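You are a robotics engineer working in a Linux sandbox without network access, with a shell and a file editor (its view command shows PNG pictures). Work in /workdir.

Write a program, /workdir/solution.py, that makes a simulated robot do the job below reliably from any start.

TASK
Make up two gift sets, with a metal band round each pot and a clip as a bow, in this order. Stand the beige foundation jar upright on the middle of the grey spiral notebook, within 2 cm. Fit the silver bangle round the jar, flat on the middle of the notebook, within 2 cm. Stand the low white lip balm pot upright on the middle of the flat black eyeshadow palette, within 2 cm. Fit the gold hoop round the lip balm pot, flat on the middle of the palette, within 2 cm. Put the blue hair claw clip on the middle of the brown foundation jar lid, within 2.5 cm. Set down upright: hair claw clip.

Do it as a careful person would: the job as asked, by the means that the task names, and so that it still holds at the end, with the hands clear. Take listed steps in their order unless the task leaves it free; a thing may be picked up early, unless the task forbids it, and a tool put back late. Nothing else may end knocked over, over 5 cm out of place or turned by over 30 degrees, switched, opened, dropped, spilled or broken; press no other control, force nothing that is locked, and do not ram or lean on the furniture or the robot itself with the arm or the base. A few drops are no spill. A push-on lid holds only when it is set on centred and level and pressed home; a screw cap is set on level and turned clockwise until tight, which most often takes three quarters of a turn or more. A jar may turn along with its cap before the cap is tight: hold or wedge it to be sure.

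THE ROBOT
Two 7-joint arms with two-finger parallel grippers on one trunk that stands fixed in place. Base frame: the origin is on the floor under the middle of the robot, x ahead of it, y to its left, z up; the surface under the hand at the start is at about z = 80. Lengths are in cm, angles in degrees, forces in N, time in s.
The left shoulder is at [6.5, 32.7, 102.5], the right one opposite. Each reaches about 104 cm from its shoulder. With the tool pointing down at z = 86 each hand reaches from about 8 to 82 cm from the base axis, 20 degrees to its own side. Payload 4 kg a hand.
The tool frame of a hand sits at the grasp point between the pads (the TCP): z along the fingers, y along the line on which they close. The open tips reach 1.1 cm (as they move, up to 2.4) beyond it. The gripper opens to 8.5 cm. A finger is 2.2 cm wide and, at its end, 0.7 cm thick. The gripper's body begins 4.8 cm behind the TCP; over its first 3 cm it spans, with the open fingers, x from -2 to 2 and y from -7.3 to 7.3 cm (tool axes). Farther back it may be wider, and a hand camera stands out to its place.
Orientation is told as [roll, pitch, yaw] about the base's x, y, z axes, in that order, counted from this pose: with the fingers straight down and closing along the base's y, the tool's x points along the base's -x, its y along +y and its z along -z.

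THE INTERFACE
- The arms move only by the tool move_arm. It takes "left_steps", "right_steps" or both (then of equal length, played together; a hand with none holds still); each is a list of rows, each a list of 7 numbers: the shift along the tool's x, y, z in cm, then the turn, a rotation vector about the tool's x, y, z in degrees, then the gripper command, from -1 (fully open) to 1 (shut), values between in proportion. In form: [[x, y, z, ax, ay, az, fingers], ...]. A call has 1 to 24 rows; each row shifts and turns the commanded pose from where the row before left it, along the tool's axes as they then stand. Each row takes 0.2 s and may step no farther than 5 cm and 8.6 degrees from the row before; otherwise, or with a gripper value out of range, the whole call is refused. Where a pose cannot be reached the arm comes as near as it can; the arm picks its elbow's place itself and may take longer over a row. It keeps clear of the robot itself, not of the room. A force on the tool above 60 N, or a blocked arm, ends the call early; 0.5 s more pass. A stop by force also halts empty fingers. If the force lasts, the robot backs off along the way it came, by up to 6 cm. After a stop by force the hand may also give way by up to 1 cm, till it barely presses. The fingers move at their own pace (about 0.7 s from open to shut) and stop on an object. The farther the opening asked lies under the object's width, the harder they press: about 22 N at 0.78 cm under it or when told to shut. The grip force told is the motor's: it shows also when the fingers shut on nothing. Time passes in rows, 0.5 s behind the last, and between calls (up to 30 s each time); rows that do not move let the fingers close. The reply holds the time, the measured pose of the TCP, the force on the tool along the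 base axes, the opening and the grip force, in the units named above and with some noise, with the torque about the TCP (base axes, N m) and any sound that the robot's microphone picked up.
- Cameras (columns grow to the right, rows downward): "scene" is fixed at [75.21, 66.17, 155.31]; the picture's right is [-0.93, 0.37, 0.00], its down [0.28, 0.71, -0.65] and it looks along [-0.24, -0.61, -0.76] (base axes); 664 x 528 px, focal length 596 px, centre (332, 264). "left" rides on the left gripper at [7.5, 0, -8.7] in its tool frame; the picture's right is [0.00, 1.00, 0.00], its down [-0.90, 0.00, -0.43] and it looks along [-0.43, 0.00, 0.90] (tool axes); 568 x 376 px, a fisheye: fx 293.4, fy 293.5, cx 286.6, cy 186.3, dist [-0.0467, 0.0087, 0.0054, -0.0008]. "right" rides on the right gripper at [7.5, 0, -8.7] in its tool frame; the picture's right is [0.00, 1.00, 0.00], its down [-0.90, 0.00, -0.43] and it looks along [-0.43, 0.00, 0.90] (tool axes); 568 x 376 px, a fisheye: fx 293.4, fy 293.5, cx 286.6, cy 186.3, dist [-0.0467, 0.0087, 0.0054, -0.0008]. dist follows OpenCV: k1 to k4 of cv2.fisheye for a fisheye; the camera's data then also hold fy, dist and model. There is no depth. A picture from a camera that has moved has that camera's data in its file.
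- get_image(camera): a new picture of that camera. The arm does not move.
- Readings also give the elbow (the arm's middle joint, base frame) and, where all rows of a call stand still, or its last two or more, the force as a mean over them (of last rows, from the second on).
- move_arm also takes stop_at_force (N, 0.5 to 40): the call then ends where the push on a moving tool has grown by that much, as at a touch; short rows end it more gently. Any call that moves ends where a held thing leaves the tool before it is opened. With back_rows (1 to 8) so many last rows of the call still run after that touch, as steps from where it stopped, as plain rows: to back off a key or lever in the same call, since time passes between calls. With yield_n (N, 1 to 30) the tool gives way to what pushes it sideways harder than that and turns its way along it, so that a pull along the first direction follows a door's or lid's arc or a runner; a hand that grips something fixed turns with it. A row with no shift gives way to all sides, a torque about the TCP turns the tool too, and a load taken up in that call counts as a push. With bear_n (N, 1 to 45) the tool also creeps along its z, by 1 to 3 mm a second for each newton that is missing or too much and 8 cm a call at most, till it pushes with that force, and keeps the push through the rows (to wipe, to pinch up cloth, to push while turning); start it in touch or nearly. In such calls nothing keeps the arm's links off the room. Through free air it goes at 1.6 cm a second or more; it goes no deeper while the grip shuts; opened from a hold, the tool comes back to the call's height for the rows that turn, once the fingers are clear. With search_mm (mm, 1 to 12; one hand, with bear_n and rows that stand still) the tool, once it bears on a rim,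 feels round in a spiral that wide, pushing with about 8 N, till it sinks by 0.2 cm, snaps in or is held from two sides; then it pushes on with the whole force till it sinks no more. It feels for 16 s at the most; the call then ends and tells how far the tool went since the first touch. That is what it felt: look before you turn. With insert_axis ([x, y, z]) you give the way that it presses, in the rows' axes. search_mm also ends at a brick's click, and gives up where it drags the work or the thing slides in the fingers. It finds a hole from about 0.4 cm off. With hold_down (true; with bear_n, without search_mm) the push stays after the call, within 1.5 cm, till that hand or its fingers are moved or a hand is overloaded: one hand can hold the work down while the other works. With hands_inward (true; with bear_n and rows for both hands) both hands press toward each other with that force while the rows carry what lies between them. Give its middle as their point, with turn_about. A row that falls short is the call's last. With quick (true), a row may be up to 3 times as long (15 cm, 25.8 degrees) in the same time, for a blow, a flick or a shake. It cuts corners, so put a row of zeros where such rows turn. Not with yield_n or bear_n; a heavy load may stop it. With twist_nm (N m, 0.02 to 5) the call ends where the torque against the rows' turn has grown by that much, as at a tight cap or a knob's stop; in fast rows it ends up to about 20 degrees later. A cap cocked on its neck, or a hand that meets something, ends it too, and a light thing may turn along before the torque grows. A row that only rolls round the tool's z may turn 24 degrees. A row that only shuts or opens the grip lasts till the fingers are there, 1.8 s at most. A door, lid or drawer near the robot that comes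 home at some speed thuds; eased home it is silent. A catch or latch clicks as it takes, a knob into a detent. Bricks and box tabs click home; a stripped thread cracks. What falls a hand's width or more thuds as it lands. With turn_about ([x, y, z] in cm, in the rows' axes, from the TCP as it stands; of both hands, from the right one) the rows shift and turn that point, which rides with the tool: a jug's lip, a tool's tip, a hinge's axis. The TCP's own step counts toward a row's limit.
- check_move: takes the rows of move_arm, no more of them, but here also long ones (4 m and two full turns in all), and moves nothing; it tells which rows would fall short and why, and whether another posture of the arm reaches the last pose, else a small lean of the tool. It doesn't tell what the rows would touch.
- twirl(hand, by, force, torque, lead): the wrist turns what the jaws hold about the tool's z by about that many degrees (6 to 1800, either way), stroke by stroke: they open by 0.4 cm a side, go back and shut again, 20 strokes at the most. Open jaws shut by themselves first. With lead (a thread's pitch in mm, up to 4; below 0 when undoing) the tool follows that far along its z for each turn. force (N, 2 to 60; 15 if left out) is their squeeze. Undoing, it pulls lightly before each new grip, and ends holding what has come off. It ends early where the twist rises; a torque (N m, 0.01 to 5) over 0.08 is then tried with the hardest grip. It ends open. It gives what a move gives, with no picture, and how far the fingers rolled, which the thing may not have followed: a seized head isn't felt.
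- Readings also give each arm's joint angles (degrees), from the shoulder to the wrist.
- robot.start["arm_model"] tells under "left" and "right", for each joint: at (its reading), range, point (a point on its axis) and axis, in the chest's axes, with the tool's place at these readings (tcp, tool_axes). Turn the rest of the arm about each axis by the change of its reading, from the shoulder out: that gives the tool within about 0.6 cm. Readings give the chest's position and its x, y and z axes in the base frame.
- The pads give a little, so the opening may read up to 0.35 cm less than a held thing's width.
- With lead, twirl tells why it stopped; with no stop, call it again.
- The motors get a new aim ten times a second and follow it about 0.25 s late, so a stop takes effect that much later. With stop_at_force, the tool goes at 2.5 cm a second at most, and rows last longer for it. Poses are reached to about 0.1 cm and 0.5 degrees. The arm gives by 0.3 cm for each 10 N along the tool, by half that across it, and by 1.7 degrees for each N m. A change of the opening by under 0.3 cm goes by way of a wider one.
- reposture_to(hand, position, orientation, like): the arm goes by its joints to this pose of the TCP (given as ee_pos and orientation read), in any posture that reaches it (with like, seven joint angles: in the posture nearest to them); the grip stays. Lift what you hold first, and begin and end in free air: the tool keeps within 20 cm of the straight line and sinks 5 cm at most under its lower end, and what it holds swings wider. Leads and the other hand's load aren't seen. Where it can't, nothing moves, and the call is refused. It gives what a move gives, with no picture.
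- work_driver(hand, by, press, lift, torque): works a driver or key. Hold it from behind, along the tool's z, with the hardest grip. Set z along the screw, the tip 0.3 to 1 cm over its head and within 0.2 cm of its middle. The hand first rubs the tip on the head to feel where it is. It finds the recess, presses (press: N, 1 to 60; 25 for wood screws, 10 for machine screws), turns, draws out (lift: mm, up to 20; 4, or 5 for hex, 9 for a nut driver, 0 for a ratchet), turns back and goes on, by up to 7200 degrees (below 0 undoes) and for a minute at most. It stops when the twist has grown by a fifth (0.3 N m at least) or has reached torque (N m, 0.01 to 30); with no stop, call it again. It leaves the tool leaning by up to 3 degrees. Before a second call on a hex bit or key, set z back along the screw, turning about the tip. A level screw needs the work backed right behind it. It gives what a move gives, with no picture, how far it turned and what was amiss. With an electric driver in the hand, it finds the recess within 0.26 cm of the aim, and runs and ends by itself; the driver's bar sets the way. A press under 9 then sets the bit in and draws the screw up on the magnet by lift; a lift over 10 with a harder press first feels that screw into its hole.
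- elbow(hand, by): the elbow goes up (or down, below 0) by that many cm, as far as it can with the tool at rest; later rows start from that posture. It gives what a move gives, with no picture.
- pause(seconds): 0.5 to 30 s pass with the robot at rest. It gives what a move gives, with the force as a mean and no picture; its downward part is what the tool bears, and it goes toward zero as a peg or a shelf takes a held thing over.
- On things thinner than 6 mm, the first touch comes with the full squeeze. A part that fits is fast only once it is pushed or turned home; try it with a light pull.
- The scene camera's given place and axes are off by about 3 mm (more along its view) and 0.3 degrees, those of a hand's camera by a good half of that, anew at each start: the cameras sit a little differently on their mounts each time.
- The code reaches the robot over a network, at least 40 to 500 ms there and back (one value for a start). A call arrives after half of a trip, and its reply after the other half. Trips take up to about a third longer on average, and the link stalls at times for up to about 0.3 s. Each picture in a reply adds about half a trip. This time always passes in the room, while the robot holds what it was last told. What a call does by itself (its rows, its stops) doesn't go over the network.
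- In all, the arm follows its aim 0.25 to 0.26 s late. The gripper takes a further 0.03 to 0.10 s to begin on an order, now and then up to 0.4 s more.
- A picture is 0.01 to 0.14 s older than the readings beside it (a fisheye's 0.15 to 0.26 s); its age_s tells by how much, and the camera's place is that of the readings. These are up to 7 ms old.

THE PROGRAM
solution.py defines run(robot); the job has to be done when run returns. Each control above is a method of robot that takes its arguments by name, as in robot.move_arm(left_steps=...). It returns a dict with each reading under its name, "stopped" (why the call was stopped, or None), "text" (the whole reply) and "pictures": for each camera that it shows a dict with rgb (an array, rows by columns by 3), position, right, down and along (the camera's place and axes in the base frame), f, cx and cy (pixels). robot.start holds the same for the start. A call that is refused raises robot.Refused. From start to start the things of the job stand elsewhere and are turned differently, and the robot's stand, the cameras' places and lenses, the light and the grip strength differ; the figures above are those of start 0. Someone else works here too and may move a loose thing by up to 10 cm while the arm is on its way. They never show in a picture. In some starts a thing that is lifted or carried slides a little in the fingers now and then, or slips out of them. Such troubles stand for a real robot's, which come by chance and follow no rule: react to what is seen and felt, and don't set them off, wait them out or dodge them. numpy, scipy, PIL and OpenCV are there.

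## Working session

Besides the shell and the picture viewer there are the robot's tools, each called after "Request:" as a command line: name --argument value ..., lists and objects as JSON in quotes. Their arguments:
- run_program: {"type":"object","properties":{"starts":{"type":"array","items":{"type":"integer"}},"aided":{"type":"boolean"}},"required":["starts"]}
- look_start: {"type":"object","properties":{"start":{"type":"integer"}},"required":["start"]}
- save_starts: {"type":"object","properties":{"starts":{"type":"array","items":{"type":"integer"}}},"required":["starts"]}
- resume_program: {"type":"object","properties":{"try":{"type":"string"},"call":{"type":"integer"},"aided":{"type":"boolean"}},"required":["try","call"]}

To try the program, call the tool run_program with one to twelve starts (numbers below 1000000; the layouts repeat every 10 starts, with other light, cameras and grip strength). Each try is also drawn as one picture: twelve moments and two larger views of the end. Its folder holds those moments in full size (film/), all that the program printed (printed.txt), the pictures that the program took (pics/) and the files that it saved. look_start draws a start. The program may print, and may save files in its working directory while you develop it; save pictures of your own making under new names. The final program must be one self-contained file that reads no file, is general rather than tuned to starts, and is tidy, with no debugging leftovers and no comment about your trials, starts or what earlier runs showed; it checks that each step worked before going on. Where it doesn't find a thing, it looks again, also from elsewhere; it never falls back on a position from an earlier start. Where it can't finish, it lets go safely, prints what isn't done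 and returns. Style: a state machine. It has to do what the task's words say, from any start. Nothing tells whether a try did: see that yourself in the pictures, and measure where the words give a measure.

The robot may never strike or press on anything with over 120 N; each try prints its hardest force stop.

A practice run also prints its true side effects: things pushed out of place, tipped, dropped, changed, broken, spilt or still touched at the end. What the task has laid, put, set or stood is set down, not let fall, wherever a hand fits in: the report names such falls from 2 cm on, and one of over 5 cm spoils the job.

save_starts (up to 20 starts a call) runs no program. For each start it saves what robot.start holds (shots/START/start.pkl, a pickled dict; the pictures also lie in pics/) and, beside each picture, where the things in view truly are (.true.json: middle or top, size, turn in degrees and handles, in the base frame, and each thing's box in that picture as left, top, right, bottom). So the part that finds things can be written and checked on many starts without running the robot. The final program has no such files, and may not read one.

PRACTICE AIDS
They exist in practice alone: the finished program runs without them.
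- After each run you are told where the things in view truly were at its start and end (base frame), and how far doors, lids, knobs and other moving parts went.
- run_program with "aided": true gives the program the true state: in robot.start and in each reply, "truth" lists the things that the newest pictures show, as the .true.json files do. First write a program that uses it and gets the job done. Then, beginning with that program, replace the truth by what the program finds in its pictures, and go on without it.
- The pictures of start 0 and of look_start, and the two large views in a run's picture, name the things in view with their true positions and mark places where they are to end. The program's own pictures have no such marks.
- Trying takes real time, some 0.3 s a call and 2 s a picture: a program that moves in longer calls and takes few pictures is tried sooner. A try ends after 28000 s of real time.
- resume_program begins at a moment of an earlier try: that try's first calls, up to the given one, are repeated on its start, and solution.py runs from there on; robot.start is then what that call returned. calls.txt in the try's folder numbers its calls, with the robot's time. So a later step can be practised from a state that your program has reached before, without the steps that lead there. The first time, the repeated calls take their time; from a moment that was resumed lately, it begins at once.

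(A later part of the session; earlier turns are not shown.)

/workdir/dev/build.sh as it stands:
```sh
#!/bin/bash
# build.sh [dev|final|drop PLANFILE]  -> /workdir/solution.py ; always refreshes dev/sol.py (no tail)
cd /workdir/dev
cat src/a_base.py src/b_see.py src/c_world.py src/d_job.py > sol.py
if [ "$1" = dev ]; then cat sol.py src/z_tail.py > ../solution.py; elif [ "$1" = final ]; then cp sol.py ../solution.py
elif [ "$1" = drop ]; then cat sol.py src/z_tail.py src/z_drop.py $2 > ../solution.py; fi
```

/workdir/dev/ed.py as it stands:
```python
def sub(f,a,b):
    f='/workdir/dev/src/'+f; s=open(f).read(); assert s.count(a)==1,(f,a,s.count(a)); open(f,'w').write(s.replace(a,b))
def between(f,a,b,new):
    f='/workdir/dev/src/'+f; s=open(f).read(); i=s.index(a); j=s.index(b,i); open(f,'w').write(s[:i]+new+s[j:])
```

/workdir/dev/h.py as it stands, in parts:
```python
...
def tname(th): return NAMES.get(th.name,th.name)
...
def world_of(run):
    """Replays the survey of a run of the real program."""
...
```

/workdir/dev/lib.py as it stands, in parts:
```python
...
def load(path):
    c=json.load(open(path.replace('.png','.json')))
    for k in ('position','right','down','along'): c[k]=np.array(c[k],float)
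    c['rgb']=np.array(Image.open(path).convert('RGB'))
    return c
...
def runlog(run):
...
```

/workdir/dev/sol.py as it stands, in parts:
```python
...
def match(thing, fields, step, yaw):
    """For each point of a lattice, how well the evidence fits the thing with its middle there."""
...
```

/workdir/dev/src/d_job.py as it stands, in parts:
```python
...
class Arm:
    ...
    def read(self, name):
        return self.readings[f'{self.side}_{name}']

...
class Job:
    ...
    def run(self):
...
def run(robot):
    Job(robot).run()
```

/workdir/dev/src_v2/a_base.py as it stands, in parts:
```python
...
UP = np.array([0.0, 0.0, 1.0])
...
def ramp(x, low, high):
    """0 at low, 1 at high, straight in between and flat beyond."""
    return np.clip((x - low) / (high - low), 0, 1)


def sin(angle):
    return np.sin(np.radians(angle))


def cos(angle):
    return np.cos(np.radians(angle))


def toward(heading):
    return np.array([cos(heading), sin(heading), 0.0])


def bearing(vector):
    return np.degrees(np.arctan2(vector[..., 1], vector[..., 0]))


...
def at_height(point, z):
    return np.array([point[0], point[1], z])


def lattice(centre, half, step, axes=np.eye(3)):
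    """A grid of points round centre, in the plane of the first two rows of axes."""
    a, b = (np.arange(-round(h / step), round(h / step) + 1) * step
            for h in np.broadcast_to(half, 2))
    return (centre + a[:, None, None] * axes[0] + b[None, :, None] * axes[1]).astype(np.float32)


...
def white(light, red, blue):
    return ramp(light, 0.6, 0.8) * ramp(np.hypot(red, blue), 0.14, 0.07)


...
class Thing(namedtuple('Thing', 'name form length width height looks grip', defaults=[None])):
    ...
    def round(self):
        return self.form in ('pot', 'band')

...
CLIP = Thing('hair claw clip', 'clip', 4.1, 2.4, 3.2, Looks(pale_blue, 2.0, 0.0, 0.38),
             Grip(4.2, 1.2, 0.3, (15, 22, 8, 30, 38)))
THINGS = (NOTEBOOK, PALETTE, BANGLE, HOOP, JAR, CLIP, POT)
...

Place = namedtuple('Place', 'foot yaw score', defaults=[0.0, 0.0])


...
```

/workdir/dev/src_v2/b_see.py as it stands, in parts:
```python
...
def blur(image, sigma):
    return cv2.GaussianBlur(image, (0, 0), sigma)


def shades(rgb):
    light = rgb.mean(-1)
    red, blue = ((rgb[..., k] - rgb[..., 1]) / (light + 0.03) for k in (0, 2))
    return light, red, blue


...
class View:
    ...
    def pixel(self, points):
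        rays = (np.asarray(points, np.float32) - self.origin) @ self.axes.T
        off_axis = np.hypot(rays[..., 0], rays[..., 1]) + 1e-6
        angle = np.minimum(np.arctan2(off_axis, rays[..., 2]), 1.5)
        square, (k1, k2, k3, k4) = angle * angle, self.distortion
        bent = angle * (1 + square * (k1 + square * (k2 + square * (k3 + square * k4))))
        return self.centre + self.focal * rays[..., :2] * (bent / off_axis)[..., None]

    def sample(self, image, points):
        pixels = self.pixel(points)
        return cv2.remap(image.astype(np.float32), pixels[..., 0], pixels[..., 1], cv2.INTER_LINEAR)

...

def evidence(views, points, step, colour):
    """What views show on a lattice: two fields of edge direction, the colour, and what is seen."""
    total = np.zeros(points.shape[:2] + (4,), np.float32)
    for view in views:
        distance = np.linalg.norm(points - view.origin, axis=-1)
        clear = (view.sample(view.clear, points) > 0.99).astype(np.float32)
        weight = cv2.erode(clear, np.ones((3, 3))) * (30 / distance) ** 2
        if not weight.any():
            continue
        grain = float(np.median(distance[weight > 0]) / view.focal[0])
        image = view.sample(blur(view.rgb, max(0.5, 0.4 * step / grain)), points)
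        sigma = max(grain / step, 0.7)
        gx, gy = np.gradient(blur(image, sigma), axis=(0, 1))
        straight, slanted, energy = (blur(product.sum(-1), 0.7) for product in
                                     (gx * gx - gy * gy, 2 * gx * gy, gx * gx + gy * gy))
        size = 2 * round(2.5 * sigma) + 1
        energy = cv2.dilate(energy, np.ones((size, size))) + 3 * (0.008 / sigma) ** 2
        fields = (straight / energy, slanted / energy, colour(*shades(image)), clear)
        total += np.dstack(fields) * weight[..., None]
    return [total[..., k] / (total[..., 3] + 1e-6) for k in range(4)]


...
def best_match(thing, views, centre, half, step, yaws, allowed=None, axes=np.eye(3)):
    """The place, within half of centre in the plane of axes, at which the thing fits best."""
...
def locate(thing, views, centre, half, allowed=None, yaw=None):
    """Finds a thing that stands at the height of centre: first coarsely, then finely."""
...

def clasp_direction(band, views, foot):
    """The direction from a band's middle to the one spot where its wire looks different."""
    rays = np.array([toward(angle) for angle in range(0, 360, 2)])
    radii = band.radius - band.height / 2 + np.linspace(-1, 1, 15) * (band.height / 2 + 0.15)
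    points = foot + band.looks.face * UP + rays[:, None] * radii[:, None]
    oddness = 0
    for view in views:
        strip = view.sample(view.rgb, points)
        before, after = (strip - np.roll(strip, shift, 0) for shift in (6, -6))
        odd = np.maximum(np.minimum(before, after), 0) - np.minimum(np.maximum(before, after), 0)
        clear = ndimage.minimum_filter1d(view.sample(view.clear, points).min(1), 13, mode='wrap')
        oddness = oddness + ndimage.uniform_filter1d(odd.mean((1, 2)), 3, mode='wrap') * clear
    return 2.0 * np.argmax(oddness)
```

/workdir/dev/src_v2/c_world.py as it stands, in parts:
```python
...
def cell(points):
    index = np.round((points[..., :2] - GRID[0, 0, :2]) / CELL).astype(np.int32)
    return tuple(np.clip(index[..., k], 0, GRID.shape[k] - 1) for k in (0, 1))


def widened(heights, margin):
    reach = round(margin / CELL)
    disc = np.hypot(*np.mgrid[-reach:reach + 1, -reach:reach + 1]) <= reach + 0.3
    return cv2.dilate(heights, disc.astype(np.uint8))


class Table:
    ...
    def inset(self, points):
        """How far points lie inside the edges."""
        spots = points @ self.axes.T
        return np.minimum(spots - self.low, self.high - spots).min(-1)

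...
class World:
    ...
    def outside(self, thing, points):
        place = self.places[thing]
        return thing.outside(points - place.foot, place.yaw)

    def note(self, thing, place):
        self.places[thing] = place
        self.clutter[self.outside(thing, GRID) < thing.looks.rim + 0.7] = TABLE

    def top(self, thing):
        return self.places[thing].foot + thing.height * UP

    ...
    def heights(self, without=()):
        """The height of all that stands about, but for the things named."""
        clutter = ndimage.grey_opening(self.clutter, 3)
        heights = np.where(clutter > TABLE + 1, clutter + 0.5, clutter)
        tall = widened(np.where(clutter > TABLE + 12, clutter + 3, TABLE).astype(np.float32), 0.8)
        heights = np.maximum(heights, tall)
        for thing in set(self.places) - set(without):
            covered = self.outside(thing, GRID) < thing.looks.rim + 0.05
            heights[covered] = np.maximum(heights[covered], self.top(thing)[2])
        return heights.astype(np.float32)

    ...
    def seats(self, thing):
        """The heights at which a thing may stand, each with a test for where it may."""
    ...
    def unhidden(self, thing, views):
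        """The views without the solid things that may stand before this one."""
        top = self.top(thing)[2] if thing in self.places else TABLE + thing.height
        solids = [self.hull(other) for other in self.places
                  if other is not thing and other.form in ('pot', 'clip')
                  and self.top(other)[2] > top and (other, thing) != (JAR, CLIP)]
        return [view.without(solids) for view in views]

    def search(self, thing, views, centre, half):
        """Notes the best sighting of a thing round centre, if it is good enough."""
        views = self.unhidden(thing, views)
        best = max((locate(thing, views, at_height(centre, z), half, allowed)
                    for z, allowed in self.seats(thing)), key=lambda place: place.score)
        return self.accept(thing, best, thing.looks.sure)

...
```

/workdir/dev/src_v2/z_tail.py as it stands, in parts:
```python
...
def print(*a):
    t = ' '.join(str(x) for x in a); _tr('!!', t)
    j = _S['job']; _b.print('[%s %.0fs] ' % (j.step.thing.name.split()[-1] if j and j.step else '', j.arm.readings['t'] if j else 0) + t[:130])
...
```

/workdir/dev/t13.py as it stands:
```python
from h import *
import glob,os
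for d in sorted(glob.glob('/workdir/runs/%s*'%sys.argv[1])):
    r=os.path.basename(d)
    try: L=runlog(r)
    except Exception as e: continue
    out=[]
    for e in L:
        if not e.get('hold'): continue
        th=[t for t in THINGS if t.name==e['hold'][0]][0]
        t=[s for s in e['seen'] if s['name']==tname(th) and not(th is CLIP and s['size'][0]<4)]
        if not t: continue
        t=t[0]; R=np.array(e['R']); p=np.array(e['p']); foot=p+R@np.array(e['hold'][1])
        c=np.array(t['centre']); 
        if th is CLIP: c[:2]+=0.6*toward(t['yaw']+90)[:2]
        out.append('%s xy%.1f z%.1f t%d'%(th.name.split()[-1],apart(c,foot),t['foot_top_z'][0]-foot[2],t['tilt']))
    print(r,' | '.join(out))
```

```bash
cd /workdir/dev; cat > drops.py <<'E'
import sys,re,json,glob,os,numpy as np
for d in sorted(glob.glob('/workdir/runs/%s*'%sys.argv[1])):
    L=json.load(open(d+'/log.json')); lines=open(d+'/trace.txt').read().split('\n'); print('---',d[-7:])
    for i,l in enumerate(lines):
        if 'DROP' not in l: continue
        name=l.split('DROP ')[1].split(' d ')[0]; tn={'hoop':'hoop earring'}.get(name,name)
        k=next((int(x.split()[1]) for x in lines[i:] if x.startswith('  pic')),None)
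        if k is None: continue
        t=None
        for e in L[k:k+3]:
            s=[s for s in e['seen'] if s['name']==tn and not(tn.startswith('hair') and max(s['size'])<4)]
            if s: t=s[0]; break
        T=L[k]['truth']; host={'bangle':'foundation jar','hoop':'lip balm pot','hair claw clip':'foundation jar','foundation jar':'notebook cover','lip balm pot':'eyeshadow palette'}[name]
        ev=[]
        for x in lines[i+2:]:
            if 'DROP' in x or x.startswith('== CHECK') or (x.startswith('== FIND') and name not in x): break
            if x.startswith('!!'): ev.append(' '.join(x.split()[3:8]))
            if x.startswith('== CARRY'): ev.append('carry')
        print(name.split()[-1],l.split(name)[1],'pic',k,'->',t and 'dist %.1f tilt %s z %s'%(np.hypot(*(np.array(t['centre'])-T[host]['centre'])[:2]),t.get('tilt'),t['foot_top_z']),'|',';'.join(ev)[:110])
E
python drops.py 013
```

```text
--- start40
jar  d 26.8 z 83.3 pic 10 -> dist 9.3 tilt 0 z [80.0, 85.6] | carry
bangle  d 4.3 z 88.9 pic 16 -> dist 14.1 tilt 0 z [80.0, 80.5] | carry
bangle  d 3.1 z 88.9 pic 19 -> dist 8.4 tilt 180 z [80.0, 80.5] | carry
pot  d 8.0 z 83.3 pic 26 -> dist 28.7 tilt 0 z [80.0, 82.2] | carry
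hoop  d 4.6 z 85.9 pic 32 -> dist 5.3 tilt 0 z [80.0, 80.3] | carry;CARRY: stopped in row 6;carry
hoop  d 1.5 z 85.9 pic 36 -> dist 1.6 tilt 38 z [79.5, 84.4] | GRIP: the fingers missed the
clip  d 15.7 z 81.2 pic 41 -> dist 18.4 tilt 0 z [80.0, 83.2] | carry
clip  d 5.5 z 86.8 pic 43 -> dist 6.2 tilt 0 z [81.5, 84.7] | GRIP: the fingers met something;GRIP: the fingers met something;fit the hoop round the;put the hair claw clip
--- start41
jar  d 24.4 z 83.3 pic 10 -> dist 17.0 tilt 0 z [80.0, 85.6] | carry
bangle  d 5.1 z 88.9 pic 19 -> dist 6.3 tilt 0 z [81.1, 81.6] | GRIP: the fingers met something;GRIP: the fingers met something
pot  d 4.2 z 83.3 pic 25 -> dist 8.4 tilt 0 z [80.0, 82.2] | carry
hoop  d 3.7 z 85.9 pic 31 -> dist 6.8 tilt 0 z [80.0, 80.3] | carry
hoop  d 2.3 z 85.9 pic 34 -> dist 9.6 tilt 158 z [79.7, 82.8] | carry;carry;AIM: the lip balm pot
clip  d 17.2 z 81.2 pic 48 -> dist 19.8 tilt 0 z [80.0, 83.2] | LAY_DOWN: the hair claw clip;carry
clip  d 3.5 z 89.1 pic 51 -> dist 4.5 tilt 0 z [81.1, 84.2] | GRIP: the fingers met something;GRIP: the fingers met something;fit the bangle round the;put the hair claw cli
--- start42
jar  d 23.2 z 81.2 pic 10 -> dist 23.4 tilt 0 z [80.0, 85.6] | carry
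bangle  d 2.4 z 88.9 pic 16 -> dist 4.1 tilt 61 z [80.6, 88.2] | APPROACH: the bangle is no;carry
bangle  d 1.0 z 88.9 pic 21 -> dist 7.0 tilt 180 z [81.1, 81.6] | carry
pot  d 4.3 z 83.3 pic 28 -> dist 6.4 tilt 0 z [80.0, 82.2] | carry
hoop  d 5.4 z 85.9 pic 35 -> dist 12.3 tilt 0 z [80.0, 80.3] | carry
hoop  d 1.3 z 85.8 pic 37 -> dist 8.1 tilt 16 z [79.7, 82.3] | GRIP: the arm does not;carry;carry
clip  d 16.5 z 81.2 pic 47 -> dist 17.4 tilt 0 z [80.0, 83.2] | carry
clip  d 3.7 z 89.1 pic 50 -> dist 6.2 tilt 94 z [82.2, 83.5] | GRIP: the fingers missed the;GRIP: the fingers missed the;put the hair claw clip
--- start43
jar  d 28.0 z 83.3 pic 10 -> dist 23.3 tilt 0 z [80.0, 85.6] | carry
bangle  d 6.6 z 88.9 pic 16 -> dist 9.1 tilt 16 z [80.0, 82.6] | GRIP: the fingers met something;GRIP: the fingers met something;GRIP: the fingers met something
pot  d 4.4 z 83.3 pic 25 -> dist 7.5 tilt 30 z [79.7, 84.2] | carry
hoop  d 6.5 z 85.9 pic 33 -> dist 8.4 tilt 0 z [80.0, 80.3] | carry
hoop  d 4.5 z 85.9 pic 35 -> dist 6.9 tilt 0 z [80.0, 80.3] | carry;AIM: the lip balm pot
clip  d 13.2 z 82.9 pic 50 -> dist 13.9 tilt 0 z [80.0, 83.2] | GRIP: the fingers met something;GRIP: the fingers met something;carry
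--- start44
jar  d 8.6 z 83.3 pic 10 -> dist 16.2 tilt 90 z [79.2, 85.5] | FIND: the foundation jar is
pot  d 3.2 z 83.3 pic 22 -> dist 9.4 tilt 0 z [80.0, 82.2] | LAY_DOWN: the lip balm pot;carry
hoop  d 2.5 z 85.9 pic 29 -> dist 5.7 tilt 12 z [80.2, 82.3] | GRIP: the fingers met something;GRIP: the fingers met something;GRIP: the fingers met something;stand the foun
--- start45
jar  d 24.7 z 83.3 pic 10 -> dist 22.7 tilt 0 z [80.0, 85.6] | carry
bangle  d 4.6 z 88.9 pic 16 -> dist 6.5 tilt 0 z [81.1, 81.6] | GRIP: the fingers met something;GRIP: the fingers met something;GRIP: the fingers met something
pot  d 4.3 z 83.3 pic 24 -> dist 9.8 tilt 0 z [80.0, 82.2] | carry
hoop  d 2.4 z 85.9 pic 34 -> dist 5.6 tilt 16 z [79.7, 82.3] | carry
hoop  d 3.1 z 85.9 pic 38 -> dist 12.4 tilt 0 z [80.0, 80.3] | carry
clip  d 16.1 z 81.2 pic 45 -> dist 19.5 tilt 0 z [80.0, 83.2] | LAY_DOWN: the hair claw clip;carry;carry
clip  d 3.7 z 89.1 pic 49 -> dist 5.2 tilt 94 z [82.2, 83.5] | 
--- start46
jar  d 20.5 z 82.7 pic 10 -> dist 17.3 tilt 0 z [80.0, 85.6] | carry
bangle  d 2.8 z 88.9 pic 16 -> dist 4.3 tilt 58 z [79.9, 88.8] | APPROACH: the bangle is no;APPROACH: the bangle is no;FIND: the bangle is not
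pot  d 7.4 z 83.3 pic 33 -> None | carry
hoop  d 5.0 z 85.9 pic 39 -> dist 6.6 tilt 20 z [80.0, 82.4] | carry
hoop  d 2.4 z 85.9 pic 42 -> dist 8.7 tilt 0 z [80.0, 80.3] | carry;AIM: the lip balm pot
clip  d 7.6 z 82.9 pic 55 -> dist 7.7 tilt 0 z [81.1, 84.2] | LAY_DOWN: the hair claw clip;APPROACH: the hair claw clip;carry
clip  d 3.7 z 89.1 pic 60 -> dist 6.8 tilt 94 z [82.2, 83.5] | APPROACH: the hand has no;fit the bangle round the;fit the hoop round the;put the hair claw clip
--- start47
jar  d 22.5 z 83.3 pic 10 -> dist 8.6 tilt 0 z [81.1, 86.7] | carry
bangle  d 4.5 z 88.9 pic 16 -> dist 6.0 tilt 0 z [81.1, 81.6] | GRIP: the fingers met something;GRIP: the fingers met something;GRIP: the fingers met something
pot  d 7.2 z 83.3 pic 27 -> dist 8.6 tilt 0 z [80.0, 82.2] | carry
hoop  d 5.5 z 85.9 pic 33 -> dist 6.9 tilt 0 z [80.0, 80.3] | carry
hoop  d 2.3 z 85.9 pic 35 -> dist 6.6 tilt 15 z [79.7, 82.1] | carry;carry
clip  d 10.0 z 82.9 pic 43 -> dist 11.2 tilt 22 z [79.9, 84.4] | GRIP: the fingers met something;carry
clip  d 2.7 z 89.1 pic 48 -> dist 8.7 tilt 94 z [80.9, 82.3] | GRIP: the fingers missed the;fit the bangle round the;put the hair claw clip
```

```bash
cd /workdir; cat > dev/tr.sh <<'E'
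#!/bin/bash
# tr.sh RUN T0 T1 : compact trace between robot times
awk -v a=$2 -v b=$3 '{ if (match($0,/ t [0-9.]+/)) t=substr($0,RSTART+3,RLENGTH-3)+0; if (t>=a && t<=b) print }' /workdir/runs/$1/trace.txt | grep -v "CHOOSE" | sed -E 's/ q \[[^]]*\]//; s/ err \[[^]]*\] F/ F/; s/ cpu [0-9]+//; s/\{.stop_at_force.: 3\}/s3/; s/stopped in row ([0-9]+) .left hand.:/STOP\1/' | cut -c1-${4:-135}
E
chmod +x dev/tr.sh; dev/tr.sh 013_start40 300 400; echo; dev/tr.sh 013_start45 244 300
```

```text
  mv 20  t 303.5 [70.27, 34.55, 92.55] h-78 t30 F [0.6, 0.3, 0.2] w 5.66 0.1  
  pic 24
  see lip balm pot OK 0.35 [71.72, 29.59, 80.0] yaw 0 err [0.12, 0.29] tilt 0 yaw -125.0 z [80.0, 82.2]
== APPROACH lip balm pot t 304.9
  grasp lip balm pot [71.67, 30.25, 82.74] h-85 t38 cost 1.06 yaw 0
  mv 6  t 309.2 [71.71, 30.34, 89.65] h-85 t38 F [0.0, 0.9, 0.1] w 5.66 0.0  
  mv 2  t 310.5 [71.64, 30.18, 86.53] h-85 t38 F [-0.2, 0.0, 0.6] w 5.66 0.0  
  pic 25
  see lip balm pot OK 0.50 [71.62, 29.59, 80.0] yaw 0 err [0.02, 0.29] tilt 0 yaw -125.0 z [80.0, 82.2]
== GRIP lip balm pot t 311.9
  mv 1  t 314.0 [71.51, 30.12, 85.79] h-85 t38 F [-1.0, -0.3, -1.0] w 5.66 0.1  
  mv 6 s3 t 316.1 [71.5, 30.34, 82.72] h-85 t38 F [0.0, 0.0, 0.0] w 5.66 0.0  
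  mv 1  t 317.4 [71.5, 30.35, 82.73] h-85 t38 F [-0.4, -0.2, -0.3] w 4.48 21.6  
== CARRY lip balm pot t 317.4
  mv 1  t 320.0 [71.45, 30.42, 83.88] h-85 t38 F [0.0, -0.5, -0.6] w 4.48 21.2  
  mv 14  t 323.7 [58.45, 23.87, 86.08] h-76 t38 F [0.4, 0.1, -0.3] w 5.0 0.1  
  mv 1  t 325.1 [58.45, 23.86, 86.07] h-76 t38 F [0.3, 0.3, -0.2] w 3.54 0.2  
  DROP lip balm pot d 8.0 z 83.3
!! Setback in CARRY: test drop
== RECOVER lip balm pot t 325.1
  mv 5  t 328.3 [58.56, 23.87, 91.91] h-76 t38 F [0.2, -0.5, 0.3] w 3.54 0.1  
== FIND lip balm pot t 328.3
  mv 1  t 329.6 [58.56, 23.86, 91.88] h-76 t38 F [0.1, 0.3, 0.5] w 5.61 0.0  
  mv 5  t 332.0 [57.05, 28.01, 92.69] h-70 t31 F [0.6, 0.0, -0.9] w 5.61 0.0  
  pic 26
  see lip balm pot OK 0.25 [59.54, 24.37, 80.0] yaw 0 err [0.04, 0.37] tilt 0 yaw -124.0 z [80.0, 82.2]
== APPROACH lip balm pot t 333.4
  grasp lip balm pot [59.0, 23.99, 82.74] h35 t38 cost 0.18 yaw 0
  mv 16  t 340.2 [59.2, 24.04, 86.39] h35 t38 F [0.1, -0.5, -0.4] w 5.61 0.1  
  pic 27
  see lip balm pot OK 0.51 [59.29, 23.92, 80.0] yaw 0 err [-0.21, -0.08] tilt 0 yaw -124.0 z [80.0, 82.2]
== GRIP lip balm pot t 343.6
  mv 1  t 345.6 [58.93, 23.46, 85.68] h35 t38 F [-0.1, -1.0, 0.4] w 5.61 0.1  
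  mv 6 s3 t 347.8 [58.89, 23.43, 82.57] h35 t38 F [-0.1, -0.4, -0.1] w 5.61 0.1  
  mv 1  t 349.1 [58.9, 23.42, 82.63] h35 t38 F [0.5, -0.1, -0.5] w 4.48 20.9  
== CARRY lip balm pot t 349.1
  mv 3  t 351.5 [59.03, 23.32, 85.92] h35 t38 F [-0.4, 1.1, -0.8] w 4.48 20.7  
  mv 6  t 353.6 [54.4, 15.68, 85.88] h36 t38 F [0.5, 0.5, -0.5] w 4.48 21.6  
  mv 1  t 354.7 [54.54, 15.67, 86.14] h36 t38 F [-0.7, -0.2, 0.1] w 4.48 20.7  
== AIM lip balm pot t 354.7
  pic 28
== PUT lip balm pot t 356.1
  mv 1  t 359.1 [54.53, 15.7, 86.11] h36 t38 F [0.7, -0.5, -0.4] w 4.48 20.9  
  mv 18 s3 t 363.2 [54.66, 15.68, 82.62] h36 t38 F [-0.3, 0.0, -0.7] w 4.48 20.6 STOP17 the force on the tool changed by as much as was
  mv 1  t 364.5 [54.66, 15.68, 82.62] h36 t38 F [-0.5, -0.4, 0.8] w 5.61 0.1  
  mv 3  t 366.1 [54.5, 15.81, 85.7] h36 t38 F [-0.3, 0.2, 0.5] w 5.61 0.1  
== CHECK lip balm pot t 366.1
  mv 1  t 367.8 [54.25, 15.82, 87.52] h36 t38 F [-0.7, -0.1, 0.1] w 5.61 0.1  
  mv 5  t 369.7 [50.94, 12.67, 94.46] h41 t30 F [0.3, 0.7, 0.2] w 5.61 0.1  
  pic 29
  see lip balm pot OK 0.26 [55.1, 16.09, 81.5] yaw 1 err [-0.2, -0.11] tilt 0 yaw -123.0 z [80.0, 82.2]
== FIND hoop t 372.5
  mv 1  t 376.2 [50.94, 12.73, 94.42] h41 t30 F [-0.2, -0.4, 0.3] w 7.21 0.0  
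  mv 12  t 380.4 [68.21, -0.78, 92.64] h35 t30 F [0.6, -0.1, -0.3] w 7.21 0.1  
  pic 30
  see hoop OK 0.58 [72.47, 1.99, 80.0] yaw 0 err [-0.23, -0.11] tilt 0 yaw -64.0 z [80.0, 80.3]
== APPROACH hoop t 381.7
  grasp hoop [72.75, 1.93, 81.79] h-11 t15 cost 0.34 yaw 214
  mv 9  t 386.2 [72.63, 2.01, 84.77] h-11 t15 F [-0.2, -0.3, -0.1] w 7.21 0.0  
  pic 31
  see hoop OK 0.69 [72.47, 2.24, 80.0] yaw 214 err [-0.23, 0.14] tilt 0 yaw -64.0 z [80.0, 80.3]
== GRIP hoop t 390.8
  mv 2  t 393.0 [72.61, 2.2, 83.21] h-19 t15 F [0.7, -0.4, -0.1] w 7.21 0.1  
  mv 4 s3 t 394.9 [72.53, 2.26, 81.77] h-19 t15 F [-0.1, 0.7, 0.8] w 7.21 0.3 STOP4 the force on the tool changed by as much as was ask
  mv 1  t 396.4 [72.58, 2.17, 82.18] h-19 t15 F [-0.9, 0.2, 4.0] w 5.8 23.3  
== CARRY hoop t 396.4
  mv 2  t 398.5 [72.59, 2.16, 83.42] h-19 t15 F [-0.2, 0.9, -0.1] w 5.8 23.6  

  mv 1  t 245.3 [71.55, 30.06, 83.81] h-85 t38 F [0.4, 0.1, -1.3] w 4.46 19.4  
  mv 15  t 249.0 [58.65, 21.48, 85.97] h-61 t39 F [0.5, 0.4, -0.1] w 5.08 0.8  
  mv 1  t 250.0 [58.65, 21.48, 85.94] h-61 t39 F [0.1, -1.1, -0.1] w 4.45 19.7  
  DROP lip balm pot d 4.3 z 83.3
!! Setback in CARRY: test drop
== RECOVER lip balm pot t 250.0
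== LAY_DOWN lip balm pot t 251.1
  mv 15  t 256.8 [60.8, 11.98, 85.35] h15 t38 F [-0.2, -0.2, 0.3] w 4.45 20.0  
  mv 1  t 257.6 [60.82, 11.99, 84.73] h15 t38 F [-1.2, -0.4, -0.6] w 4.45 19.6  
  mv 18 s3 t 260.7 [60.79, 11.99, 84.72] h15 t38 F [-1.0, 0.0, 1.0] w 4.45 19.4 STOP2 the force on the tool changed by as much as was a
  mv 1  t 261.7 [60.79, 11.99, 84.72] h15 t38 F [-0.2, -0.4, -0.3] w 5.68 0.1  
  mv 3  t 262.9 [60.82, 12.03, 87.69] h15 t38 F [0.3, 0.6, 1.0] w 5.68 0.0  
== FIND lip balm pot t 262.9
  mv 5  t 265.1 [56.28, 11.32, 92.69] h9 t30 F [0.2, 0.4, -0.6] w 5.68 0.0  
  pic 24
  see lip balm pot OK 0.35 [61.21, 12.25, 80.0] yaw 100 err [-0.09, 0.15] tilt 0 yaw -33.0 z [80.0, 82.2]
== APPROACH lip balm pot t 267.7
  grasp lip balm pot [60.56, 12.14, 82.74] h10 t38 cost 0.19 yaw 100
  mv 5  t 270.9 [60.55, 12.15, 86.36] h10 t38 F [-0.4, 0.7, 0.2] w 5.68 0.1  
  pic 25
  see lip balm pot OK 0.57 [61.11, 12.2, 80.0] yaw 100 err [-0.19, 0.1] tilt 0 yaw -33.0 z [80.0, 82.2]
== GRIP lip balm pot t 272.0
  mv 1  t 273.2 [60.52, 12.06, 85.75] h10 t38 F [0.1, -0.8, 0.3] w 5.68 0.1  
  mv 6 s3 t 275.0 [60.39, 12.1, 82.71] h10 t38 F [0.1, 0.0, 0.0] w 5.68 0.1  
  mv 1  t 276.0 [60.38, 12.1, 82.72] h10 t38 F [0.2, -0.6, 0.5] w 4.49 20.8  
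== CARRY lip balm pot t 276.0
  mv 3  t 278.0 [60.35, 12.06, 85.98] h10 t38 F [0.3, -0.9, -0.2] w 4.49 20.5  
  mv 6  t 279.8 [54.8, 17.91, 86.0] h13 t38 F [1.0, 0.0, -0.3] w 4.49 20.2  
  mv 1  t 280.6 [54.76, 17.91, 86.19] h13 t38 F [0.1, 0.3, -0.9] w 4.49 20.0  
== AIM lip balm pot t 280.6
  pic 26
== PUT lip balm pot t 281.6
  mv 1  t 284.0 [54.76, 17.92, 86.19] h13 t38 F [-0.7, 0.4, -0.7] w 4.49 19.8  
  mv 18 s3 t 286.7 [54.86, 17.96, 84.25] h13 t38 F [0.6, -0.2, 0.2] w 4.49 20.0 STOP10 the force on the tool changed by as much as was 
  mv 1  t 287.6 [54.86, 17.96, 84.25] h13 t38 F [0.7, -0.3, -0.9] w 5.6 0.1  
  mv 3  t 288.9 [54.88, 17.93, 87.2] h13 t38 F [-0.3, 0.6, -0.9] w 5.6 0.1  
== CHECK lip balm pot t 288.9
  mv 5  t 291.4 [50.53, 16.93, 94.09] h13 t30 F [0.4, 0.6, -0.5] w 5.6 0.0  
  pic 27
  see lip balm pot OK 0.28 [56.82, 18.93, 81.5] yaw 103 err [0.72, 0.63] tilt 32 yaw -31.0 z [79.5, 84.5]
  see eyeshadow palette OK 0.64 [51.41, 12.98, 80.0] yaw 34 err [-0.09, 0.08] tilt 0 yaw -146.0 z [80.0, 80.9]
== FIND lip balm pot t 292.5
  mv 2  t 295.6 [51.84, 17.64, 94.08] h15 t30 F [0.4, 0.2, 0.0] w 5.6 0.2  
  pic 28
  see lip balm pot OK 0.35 [56.82, 18.88, 81.5] yaw 103 err [0.72, 0.58] tilt 32 yaw -31.0 z [79.5, 84.5]
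== APPROACH lip balm pot t 296.7
  grasp lip balm pot [56.35, 19.35, 84.24] h-45 t38 cost 0.09 yaw 103
```

```bash
cd /workdir; dev/tr.sh 013_start43 455 500 150| grep -v "  mv"; echo;  dev/tr.sh 013_start46 445 510 150| grep -v "  mv"; echo; dev/tr.sh 013_start41 236 237; python dev/t13.py 012
```

```text
== CARRY hoop t 459.2
== AIM hoop t 466.4
  pic 37
  band [-0.01, -0.05, 1.95] tilt 0 true ([0.24, 0.03, 1.95], 0)
!! Setback in AIM: the lip balm pot is no longer where it was
== RECOVER hoop t 467.9
== LAY_DOWN hoop t 471.0
== FIND lip balm pot t 486.2
  pic 38
  see lip balm pot OK 0.96 [55.46, 18.7, 81.5] yaw -1 err [-0.14, 0.4] tilt 0 yaw -140.0 z [81.5, 83.7]
== CHECK lip balm pot t 493.5
  pic 39
  see lip balm pot OK 1.00 [55.46, 18.65, 81.5] yaw -1 err [-0.14, 0.35] tilt 0 yaw -140.0 z [81.5, 83.7]
  see eyeshadow palette OK 0.57 [55.38, 18.46, 80.0] yaw 45 err [-0.12, 0.46] tilt 0 yaw -135.0 z [80.0, 80.9]

== CARRY hoop t 448.0
== AIM hoop t 453.8
  pic 45
  band [-0.29, 0.05, 1.95] tilt 0 true ([-0.4, 0.01, 1.9], 0)
!! Setback in AIM: the lip balm pot is no longer where it was
== RECOVER hoop t 454.8
== LAY_DOWN hoop t 456.9
== FIND lip balm pot t 466.4
  pic 46
  see lip balm pot OK 0.90 [51.86, 18.84, 81.5] yaw -2 err [0.06, -0.16] tilt 0 yaw -104.0 z [81.5, 83.7]
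== CHECK lip balm pot t 473.0
  pic 47
  see lip balm pot OK 0.94 [51.81, 18.84, 81.5] yaw -2 err [0.01, -0.16] tilt 0 yaw -104.0 z [81.5, 83.7]
  see eyeshadow palette OK 0.51 [51.74, 18.48, 80.0] yaw 130 err [0.04, -0.22] tilt 0 yaw -49.0 z [80.0, 80.9]
== FIND hoop t 477.1
  pic 48
  see hoop OK 0.68 [45.58, 11.63, 80.0] yaw 122 err [0.08, -0.17] tilt 0 yaw 124.0 z [80.0, 80.3]
== APPROACH hoop t 485.3
  grasp hoop [45.58, 11.63, 81.55] h9 t0 cost 0.11 yaw 114
  pic 49
  see hoop OK 0.59 [45.63, 11.73, 80.0] yaw 114 err [0.13, -0.07] tilt 0 yaw 124.0 z [80.0, 80.3]
== GRIP hoop t 494.7
== CARRY hoop t 498.9
== AIM hoop t 504.5
  pic 50
  band [-0.07, 0.0, 1.94] tilt 0 true ([-0.22, -0.0, 1.92], 0)
!! Setback in AIM: the lip balm pot is no longer where it was
== RECOVER hoop t 505.6
== LAY_DOWN hoop t 507.9

012_start30 jar xy0.1 z0.0 t0 | bangle xy0.2 z-0.0 t0 | pot xy0.1 z0.0 t0 | hoop xy0.1 z-0.0 t0 | clip xy0.1 z0.0 t1
012_start31 jar xy0.1 z0.0 t0 | bangle xy0.1 z-0.0 t1 | bangle xy0.2 z-0.7 t9 | pot xy0.1 z-0.1 t0 | hoop xy0.1 z-0.1 t0 | clip xy0.3 z-0.1 t1
012_start32 jar xy0.2 z-0.7 t1 | bangle xy0.3 z-0.0 t0 | hoop xy0.2 z-0.0 t0 | clip xy0.2 z-0.0 t0
012_start33 jar xy0.3 z-0.1 t0 | bangle xy0.3 z0.0 t0 | hoop xy0.3 z-0.0 t0 | clip xy0.1 z-0.0 t0
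012_start34 jar xy0.1 z-0.0 t0 | bangle xy0.2 z0.0 t0 | hoop xy0.1 z0.0 t0 | clip xy0.1 z0.0 t1
012_start35 jar xy0.2 z-0.0 t0 | bangle xy0.1 z-0.0 t0 | hoop xy0.3 z-0.0 t0 | clip xy0.1 z-0.2 t3
012_start36 jar xy0.1 z0.0 t0 | bangle xy0.1 z0.0 t0 | hoop xy0.1 z-0.1 t0 | clip xy0.2 z-0.8 t2
012_start37 jar xy0.0 z0.0 t0 | bangle xy0.1 z-0.1 t0 | hoop xy0.1 z0.0 t0 | clip xy0.2 z-0.0 t0
012_start38 jar xy0.3 z0.0 t0 | bangle xy0.4 z0.0 t0 | bangle xy0.6 z-0.8 t10 | pot xy0.4 z-0.0 t0 | hoop xy0.4 z-0.0 t0 | clip xy0.2 z0.0 t0
012_start39 jar xy0.0 z-0.0 t0 | bangle xy0.0 z-0.0 t0 | pot xy0.1 z-0.0 t0 | hoop xy0.0 z-0.0 t0 | clip xy0.1 z0.0 t0
```

```bash
cd /workdir/dev; cat mont.py; python - <<'E'
from lib import *
import subprocess
fs=[runlog(r)[i]['file'] for r,i in [('013_start43',37),('013_start46',45),('013_start46',16),('013_start40',36),('013_start45',49),('013_start47',48)]]
subprocess.run(['python','/workdir/dev/mont.py','/workdir/v/a.png','3',*fs])
E
```

```text
import sys,glob
from PIL import Image, ImageDraw
out,cols=sys.argv[1],int(sys.argv[2]); fs=sys.argv[3:]
ims=[Image.open(f).convert('RGB') for f in fs]
w=max(i.width for i in ims);h=max(i.height for i in ims)
W=Image.new('RGB',(w*cols,h*((len(ims)+cols-1)//cols)))
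for k,(f,i) in enumerate(zip(fs,ims)):
    ImageDraw.Draw(i).text((4,4),'/'.join(f.split('/')[-3:]),fill=(255,0,0)); W.paste(i,(k%cols*w,k//cols*h))
W.save(out)
```

View /workdir/v/a.png

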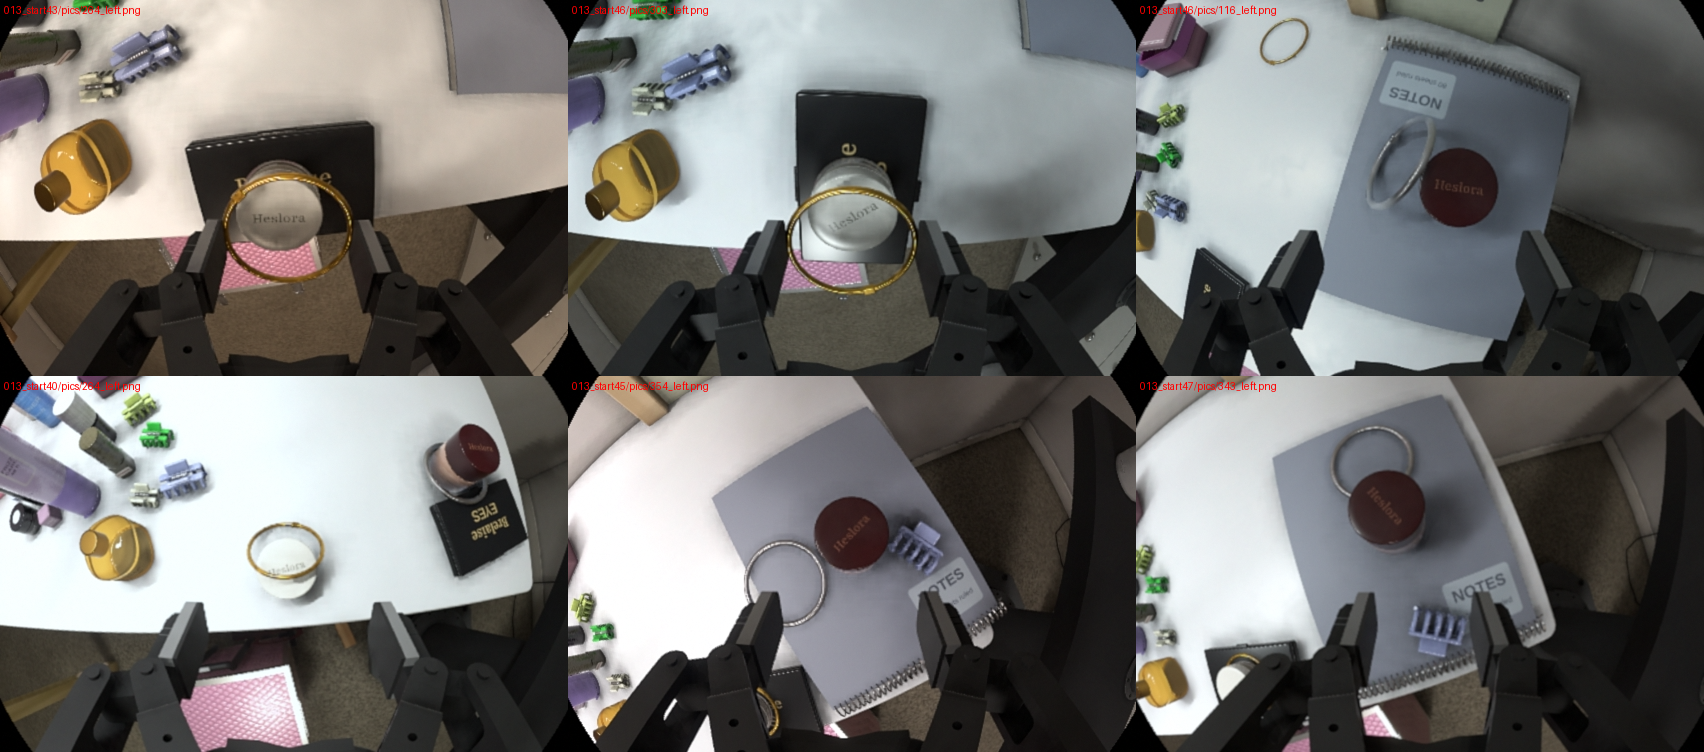

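```bash
cd /workdir/dev; python - <<'E'
from ed import *
f='a_base.py'
sub(f,"return ramp(light, 0.6, 0.8) * ramp(np.hypot(red, blue), 0.14, 0.07)","return ramp(light, 0.4, 0.7) * ramp(np.hypot(red, blue), 0.14, 0.07)")
sub(f,'''Place = namedtuple('Place', 'foot yaw score', defaults=[0.0, 0.0])
''','''
class Place(namedtuple('Place', 'foot yaw score up', defaults=[0.0, 0.0, UP])):
    """Where a thing is, how well it was seen there, and which way its top faces."""

    @property
    def leans(self):
        return self.up[2] < 1

    def pitch(self, heading):
        """By how much the thing's side toward a heading is raised."""
        return np.degrees(np.arctan2(-self.up @ toward(heading), self.up[2]))

    def hull(self, thing):
        return self.foot + thing.hull(self.yaw) @ tipped_axes(self.up)
''')
sub(f,'''def lattice(centre''','''def tipped_axes(up):
    """The room's axes, as rows, after the shortest turn that takes its z to up."""
    x, y, z = np.moveaxis(up, -1, 0)
    rows = [[1 - x * x / (1 + z), -x * y / (1 + z), -x],
            [-x * y / (1 + z), 1 - y * y / (1 + z), -y], [x, y, z]]
    return np.moveaxis(np.array(rows), (0, 1), (-2, -1))


def lattice(centre''')
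f='b_see.py'
between(f,'''        sigma = max(grain / step, 0.7)''','''        total += np.dstack''','''        directions = edge_directions(image, max(grain / step, 0.7), 0.7)
        fields = (*directions, colour(*shades(image)), clear)
''')
sub(f,'''def evidence(views''','''def edge_directions(image, sigma, spread):
    """Cosine and sine of twice the direction across the edges, fading where there are none."""
    gx, gy = np.gradient(blur(image, sigma), axis=(0, 1))
    straight, slanted, energy = (blur(product.sum(-1), spread) for product in
                                 (gx * gx - gy * gy, 2 * gx * gy, gx * gx + gy * gy))
    size = 2 * round(2.5 * max(sigma, spread)) + 1
    energy = cv2.dilate(energy, np.ones((size, size))) + 3 * (0.008 / sigma) ** 2
    return straight / energy, slanted / energy


def evidence(views''')
sub(f,'''def clasp_direction(''','''def wires(band, poses, z, count):
    """Points along bands whose lowest points are at height z.

    poses: rows of x and y of the middle and x and y of the direction that the top faces.
    """
    lean = np.minimum(np.hypot(poses[:, 2], poses[:, 3]), 0.99)
    radius = band.radius - band.height / 2
    middles = np.column_stack([poses[:, :2], z + band.height / 2 + radius * lean])
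    axes = tipped_axes(np.column_stack([poses[:, 2:], np.sqrt(1 - lean ** 2)]))
    circle = radius * np.array([toward(angle) for angle in np.arange(count) * 360 / count])
    return (middles[:, None] + circle @ axes).astype(np.float32)


def fit_leaning(band, views, poses, z):
    """Refines guesses at the pose of a leaning band; gives the place that fits best."""
    sights = []
    for view in views:
        wire = band.height * view.focal[0] / np.linalg.norm(view.origin - [*poses[0, :2], z])
        sights.append(np.dstack([*edge_directions(view.rgb, 1.0, 0.55 * wire), view.clear]))

    def score(points):
        agreement = seen = 0
        for view, sight in zip(views, sights):
            straight, slanted, clear = np.moveaxis(view.sample(sight, points), -1, 0)
            pixels = view.pixel(points)
            twice = 2 * bearing(np.roll(pixels, 1, 1) - np.roll(pixels, -1, 1))
            agreement += ((straight * cos(twice) - slanted * sin(twice)) * clear).mean(1)
            seen += clear.mean(1)
        return agreement / np.maximum(seen, 0.6 * len(views))

    chance = np.random.default_rng(0)
    for spread in (0.3, 0.2, 0.12, 0.07, 0.04, 0.0):
        parts = np.array_split(poses, len(poses) // 20000 + 1)
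        scores = np.concatenate([score(wires(band, part, z, 32)) for part in parts])
        best = poses[np.argsort(-scores)[:100]]
        jitter = chance.normal(0, spread, (3000, 4)) * (1, 1, 0.3, 0.3)
        poses = np.vstack([best, np.resize(best, jitter.shape) + jitter])
    points = wires(band, best[:1], z, 4)[0].astype(float)
    up = np.cross(points[0] - points[2], points[1] - points[3])
    up /= np.linalg.norm(up)
    foot = points.mean(0) - band.looks.face * up
    return best_match(band, views, foot, 0.2, 0.05, [0], axes=tipped_axes(up))._replace(up=up)


def clasp_direction(''')
f='c_world.py'
sub(f,'''        place = self.places[thing]
        return place.foot + thing.hull(place.yaw)
''','''        return self.places[thing].hull(thing)
''')
sub(f,"heights[covered] = np.maximum(heights[covered], self.top(thing)[2])","heights[covered] = np.maximum(heights[covered], self.hull(thing)[:, 2].max())")
sub(f,'''    def search(self, thing, views, centre, half):''','''    def leaning_places(self, band, views, centre, half):
        """For each seat, the best sighting of a band that stands on it and leans on something."""
        heights = self.heights([band])
        near, within = widened(heights, 0.8), -widened(-heights, 0.4)
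        spots = lattice(centre, half, 0.5).reshape(-1, 3)
        spots = spots[self.table.inset(spots) > 0]
        leans = [sin(slope) * toward(heading)[:2] for slope in range(10, 75, 9)
                 for heading in np.arange(0, 360, 10 / sin(slope))]
        for z, _ in self.seats(band):
            poses = []
            for lean in leans:
                wire = wires(band, np.array([[0, 0, *lean]]), z, 16)[0]
                wire = wire[np.argsort(wire[:, 2])]
                cells = cell(spots[:, None] + wire)
                touching = near[cells] > wire[:, 2] - 0.6
                rests = (touching[:, 0] & touching[:, 8:].any(1)
                         & (within[cells] < wire[:, 2] + 0.4).all(1))
                poses += [(*spot[:2], *lean) for spot in spots[rests]]
            if poses:
                yield fit_leaning(band, views, np.array(poses), z)

    def search(self, thing, views, centre, half):''')
E
./build.sh; cat > t14.py <<'E'
from h import *
import re,os,pickle
def cases(prefix):
    for d in sorted(glob.glob('/workdir/runs/%s*'%prefix)):
        r=os.path.basename(d); L=runlog(r); lines=open(d+'/trace.txt').read().split('\n')
        for i,l in enumerate(lines):
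            if 'DROP' not in l: continue
            name=l.split('DROP ')[1].split(' d ')[0]
            k=next((int(x.split()[1]) for x in lines[i:] if x.startswith('  pic')),None)
            if k is None: continue
            ks=[k]
            while ks[-1]+1<len(L) and L[ks[-1]+1]['tag'] in('find '+name,'approach '+name) and len(ks)<3: ks.append(ks[-1]+1)
            yield r,[t for t in THINGS if t.name==name][0],ks
def truth_in(L,ks,th):
    for k in ks:
        s=[s for s in L[k]['seen'] if s['name']==tname(th) and not(th is CLIP and max(s['size'])<4)]
        if s: return s[0]
_W={}
def world_at(r,k):
    if r not in _W: _W.clear(); _W[r]=world_of(r)
    L,V,W,mk=_W[r]; W.places={}
    for kk in (8,k):
        for n,(f,y) in L[kk]['places'].items(): W.note([t for t in THINGS if t.name==n][0],Place(np.array(f),y))
    return L,W,mk
if __name__=='__main__':
  ims=[]
  for r,th,ks in cases(sys.argv[1]):
    if th.form!='band' or r.endswith('40') and ks[0]!=36: continue
    L,W,mk=world_at(r,ks[0]); t=truth_in(L,ks,th); V=W.unhidden(th,[mk(k) for k in ks[:2]]); c=np.array(L[ks[0]]['places'][th.name][0])
    t0=time.time()
    flat=max((locate(th,V,at_height(c,z),14,a) for z,a in W.seats(th)),key=lambda p:p.score)
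    lean=max(W.leaning_places(th,V,c,14),key=lambda p:p.score,default=flat)
    tc=np.array(t['centre']); e=lambda p:np.round(p.foot+p.up*th.looks.face-tc,1).tolist()
    print(r[-2:],ks,th.name,'true tilt',min(t['tilt'],180-t['tilt']),'| flat %.2f'%flat.score,e(flat),'| lean %.2f'%lean.score,e(lean),'tilt %.0f'%np.degrees(np.arccos(lean.up[2])),'%.0fs'%(time.time()-t0),flush=True)
E
python t14.py 013
```

```text
40 [36, 37, 38] hoop true tilt 38 | flat 0.47 [-1.0, 0.3, -0.2] | lean 0.47 [-0.7, 0.1, 0.6] tilt 26 9s
41 [19, 20, 21] bangle true tilt 0 | flat 0.30 [-2.0, 13.4, 0.5] | lean 0.28 [-0.1, 0.0, -0.4] tilt 11 8s
41 [31, 32, 33] hoop true tilt 0 | flat 0.50 [-0.2, 0.4, -0.0] | lean 0.48 [-0.3, 0.4, 0.2] tilt 5 9s
41 [34, 35, 36] hoop true tilt 22 | flat 0.39 [0.7, 0.2, -1.1] | lean 0.58 [0.1, 0.3, -0.5] tilt 13 10s
42 [16, 17, 18] bangle true tilt 61 | flat 0.14 [-7.2, 12.0, -4.2] | lean 0.13 [-4.1, -1.0, -0.9] tilt 31 7s
42 [21, 22, 23] bangle true tilt 0 | flat 0.32 [-0.2, 0.0, 0.0] | lean 0.32 [-0.2, 0.0, 0.1] tilt 0 8s
42 [35, 36, 37] hoop true tilt 0 | flat 0.46 [-0.2, 0.2, -0.0] | lean 0.06 [13.0, 10.6, 4.4] tilt 80 10s
42 [37, 38, 39] hoop true tilt 16 | flat 0.27 [0.1, -0.1, -0.8] | lean 0.46 [-0.2, 0.4, 0.0] tilt 16 9s
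43 [16, 17, 18] bangle true tilt 16 | flat 0.32 [-0.2, -0.2, -1.0] | lean 0.28 [-0.4, -0.0, -1.0] tilt 0 8s
43 [33, 34, 35] hoop true tilt 0 | flat 0.45 [-0.3, 0.3, -0.0] | lean 0.43 [0.0, 0.2, 0.1] tilt 3 9s
43 [35, 36] hoop true tilt 0 | flat 0.46 [-0.2, 0.4, -0.0] | lean 0.43 [-0.3, 0.3, 0.0] tilt 2 9s
44 [29, 30, 31] hoop true tilt 12 | flat 0.39 [-0.1, 0.1, -1.0] | lean 0.48 [-0.1, -0.0, -0.4] tilt 13 9s
45 [16, 17, 18] bangle true tilt 0 | flat 0.27 [0.4, 0.2, 0.0] | lean 0.27 [0.2, 0.3, -0.4] tilt 10 8s
45 [34, 35, 36] hoop true tilt 16 | flat 0.38 [0.2, -0.3, -0.8] | lean 0.49 [0.1, 0.1, 0.1] tilt 18 9s
45 [38, 39, 40] hoop true tilt 0 | flat 0.63 [0.1, -0.0, -0.0] | lean 0.63 [0.0, 0.1, 0.1] tilt 3 9s
46 [16, 17, 18] bangle true tilt 58 | flat 0.16 [-12.1, 10.2, -4.2] | lean 0.31 [0.0, -0.1, 0.1] tilt 61 8s
46 [39, 40, 41] hoop true tilt 20 | flat 0.35 [0.0, -0.1, -1.0] | lean 0.01 [-3.4, 6.0, 3.1] tilt 82 9s
46 [42, 43, 44] hoop true tilt 0 | flat 0.55 [0.1, -0.1, -0.0] | lean 0.57 [0.0, -0.1, 0.3] tilt 6 9s
47 [16, 17, 18] bangle true tilt 0 | flat 0.35 [-0.2, -0.1, 0.0] | lean 0.30 [-0.3, 0.1, 0.1] tilt 0 8s
47 [33, 34, 35] hoop true tilt 0 | flat 0.55 [-0.1, 0.2, -0.0] | lean 0.55 [-0.1, 0.2, -0.0] tilt 0 8s
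47 [35, 36, 37] hoop true tilt 15 | flat 0.41 [0.2, -0.1, -0.8] | lean 0.54 [-0.0, 0.2, 0.1] tilt 16 10s
```

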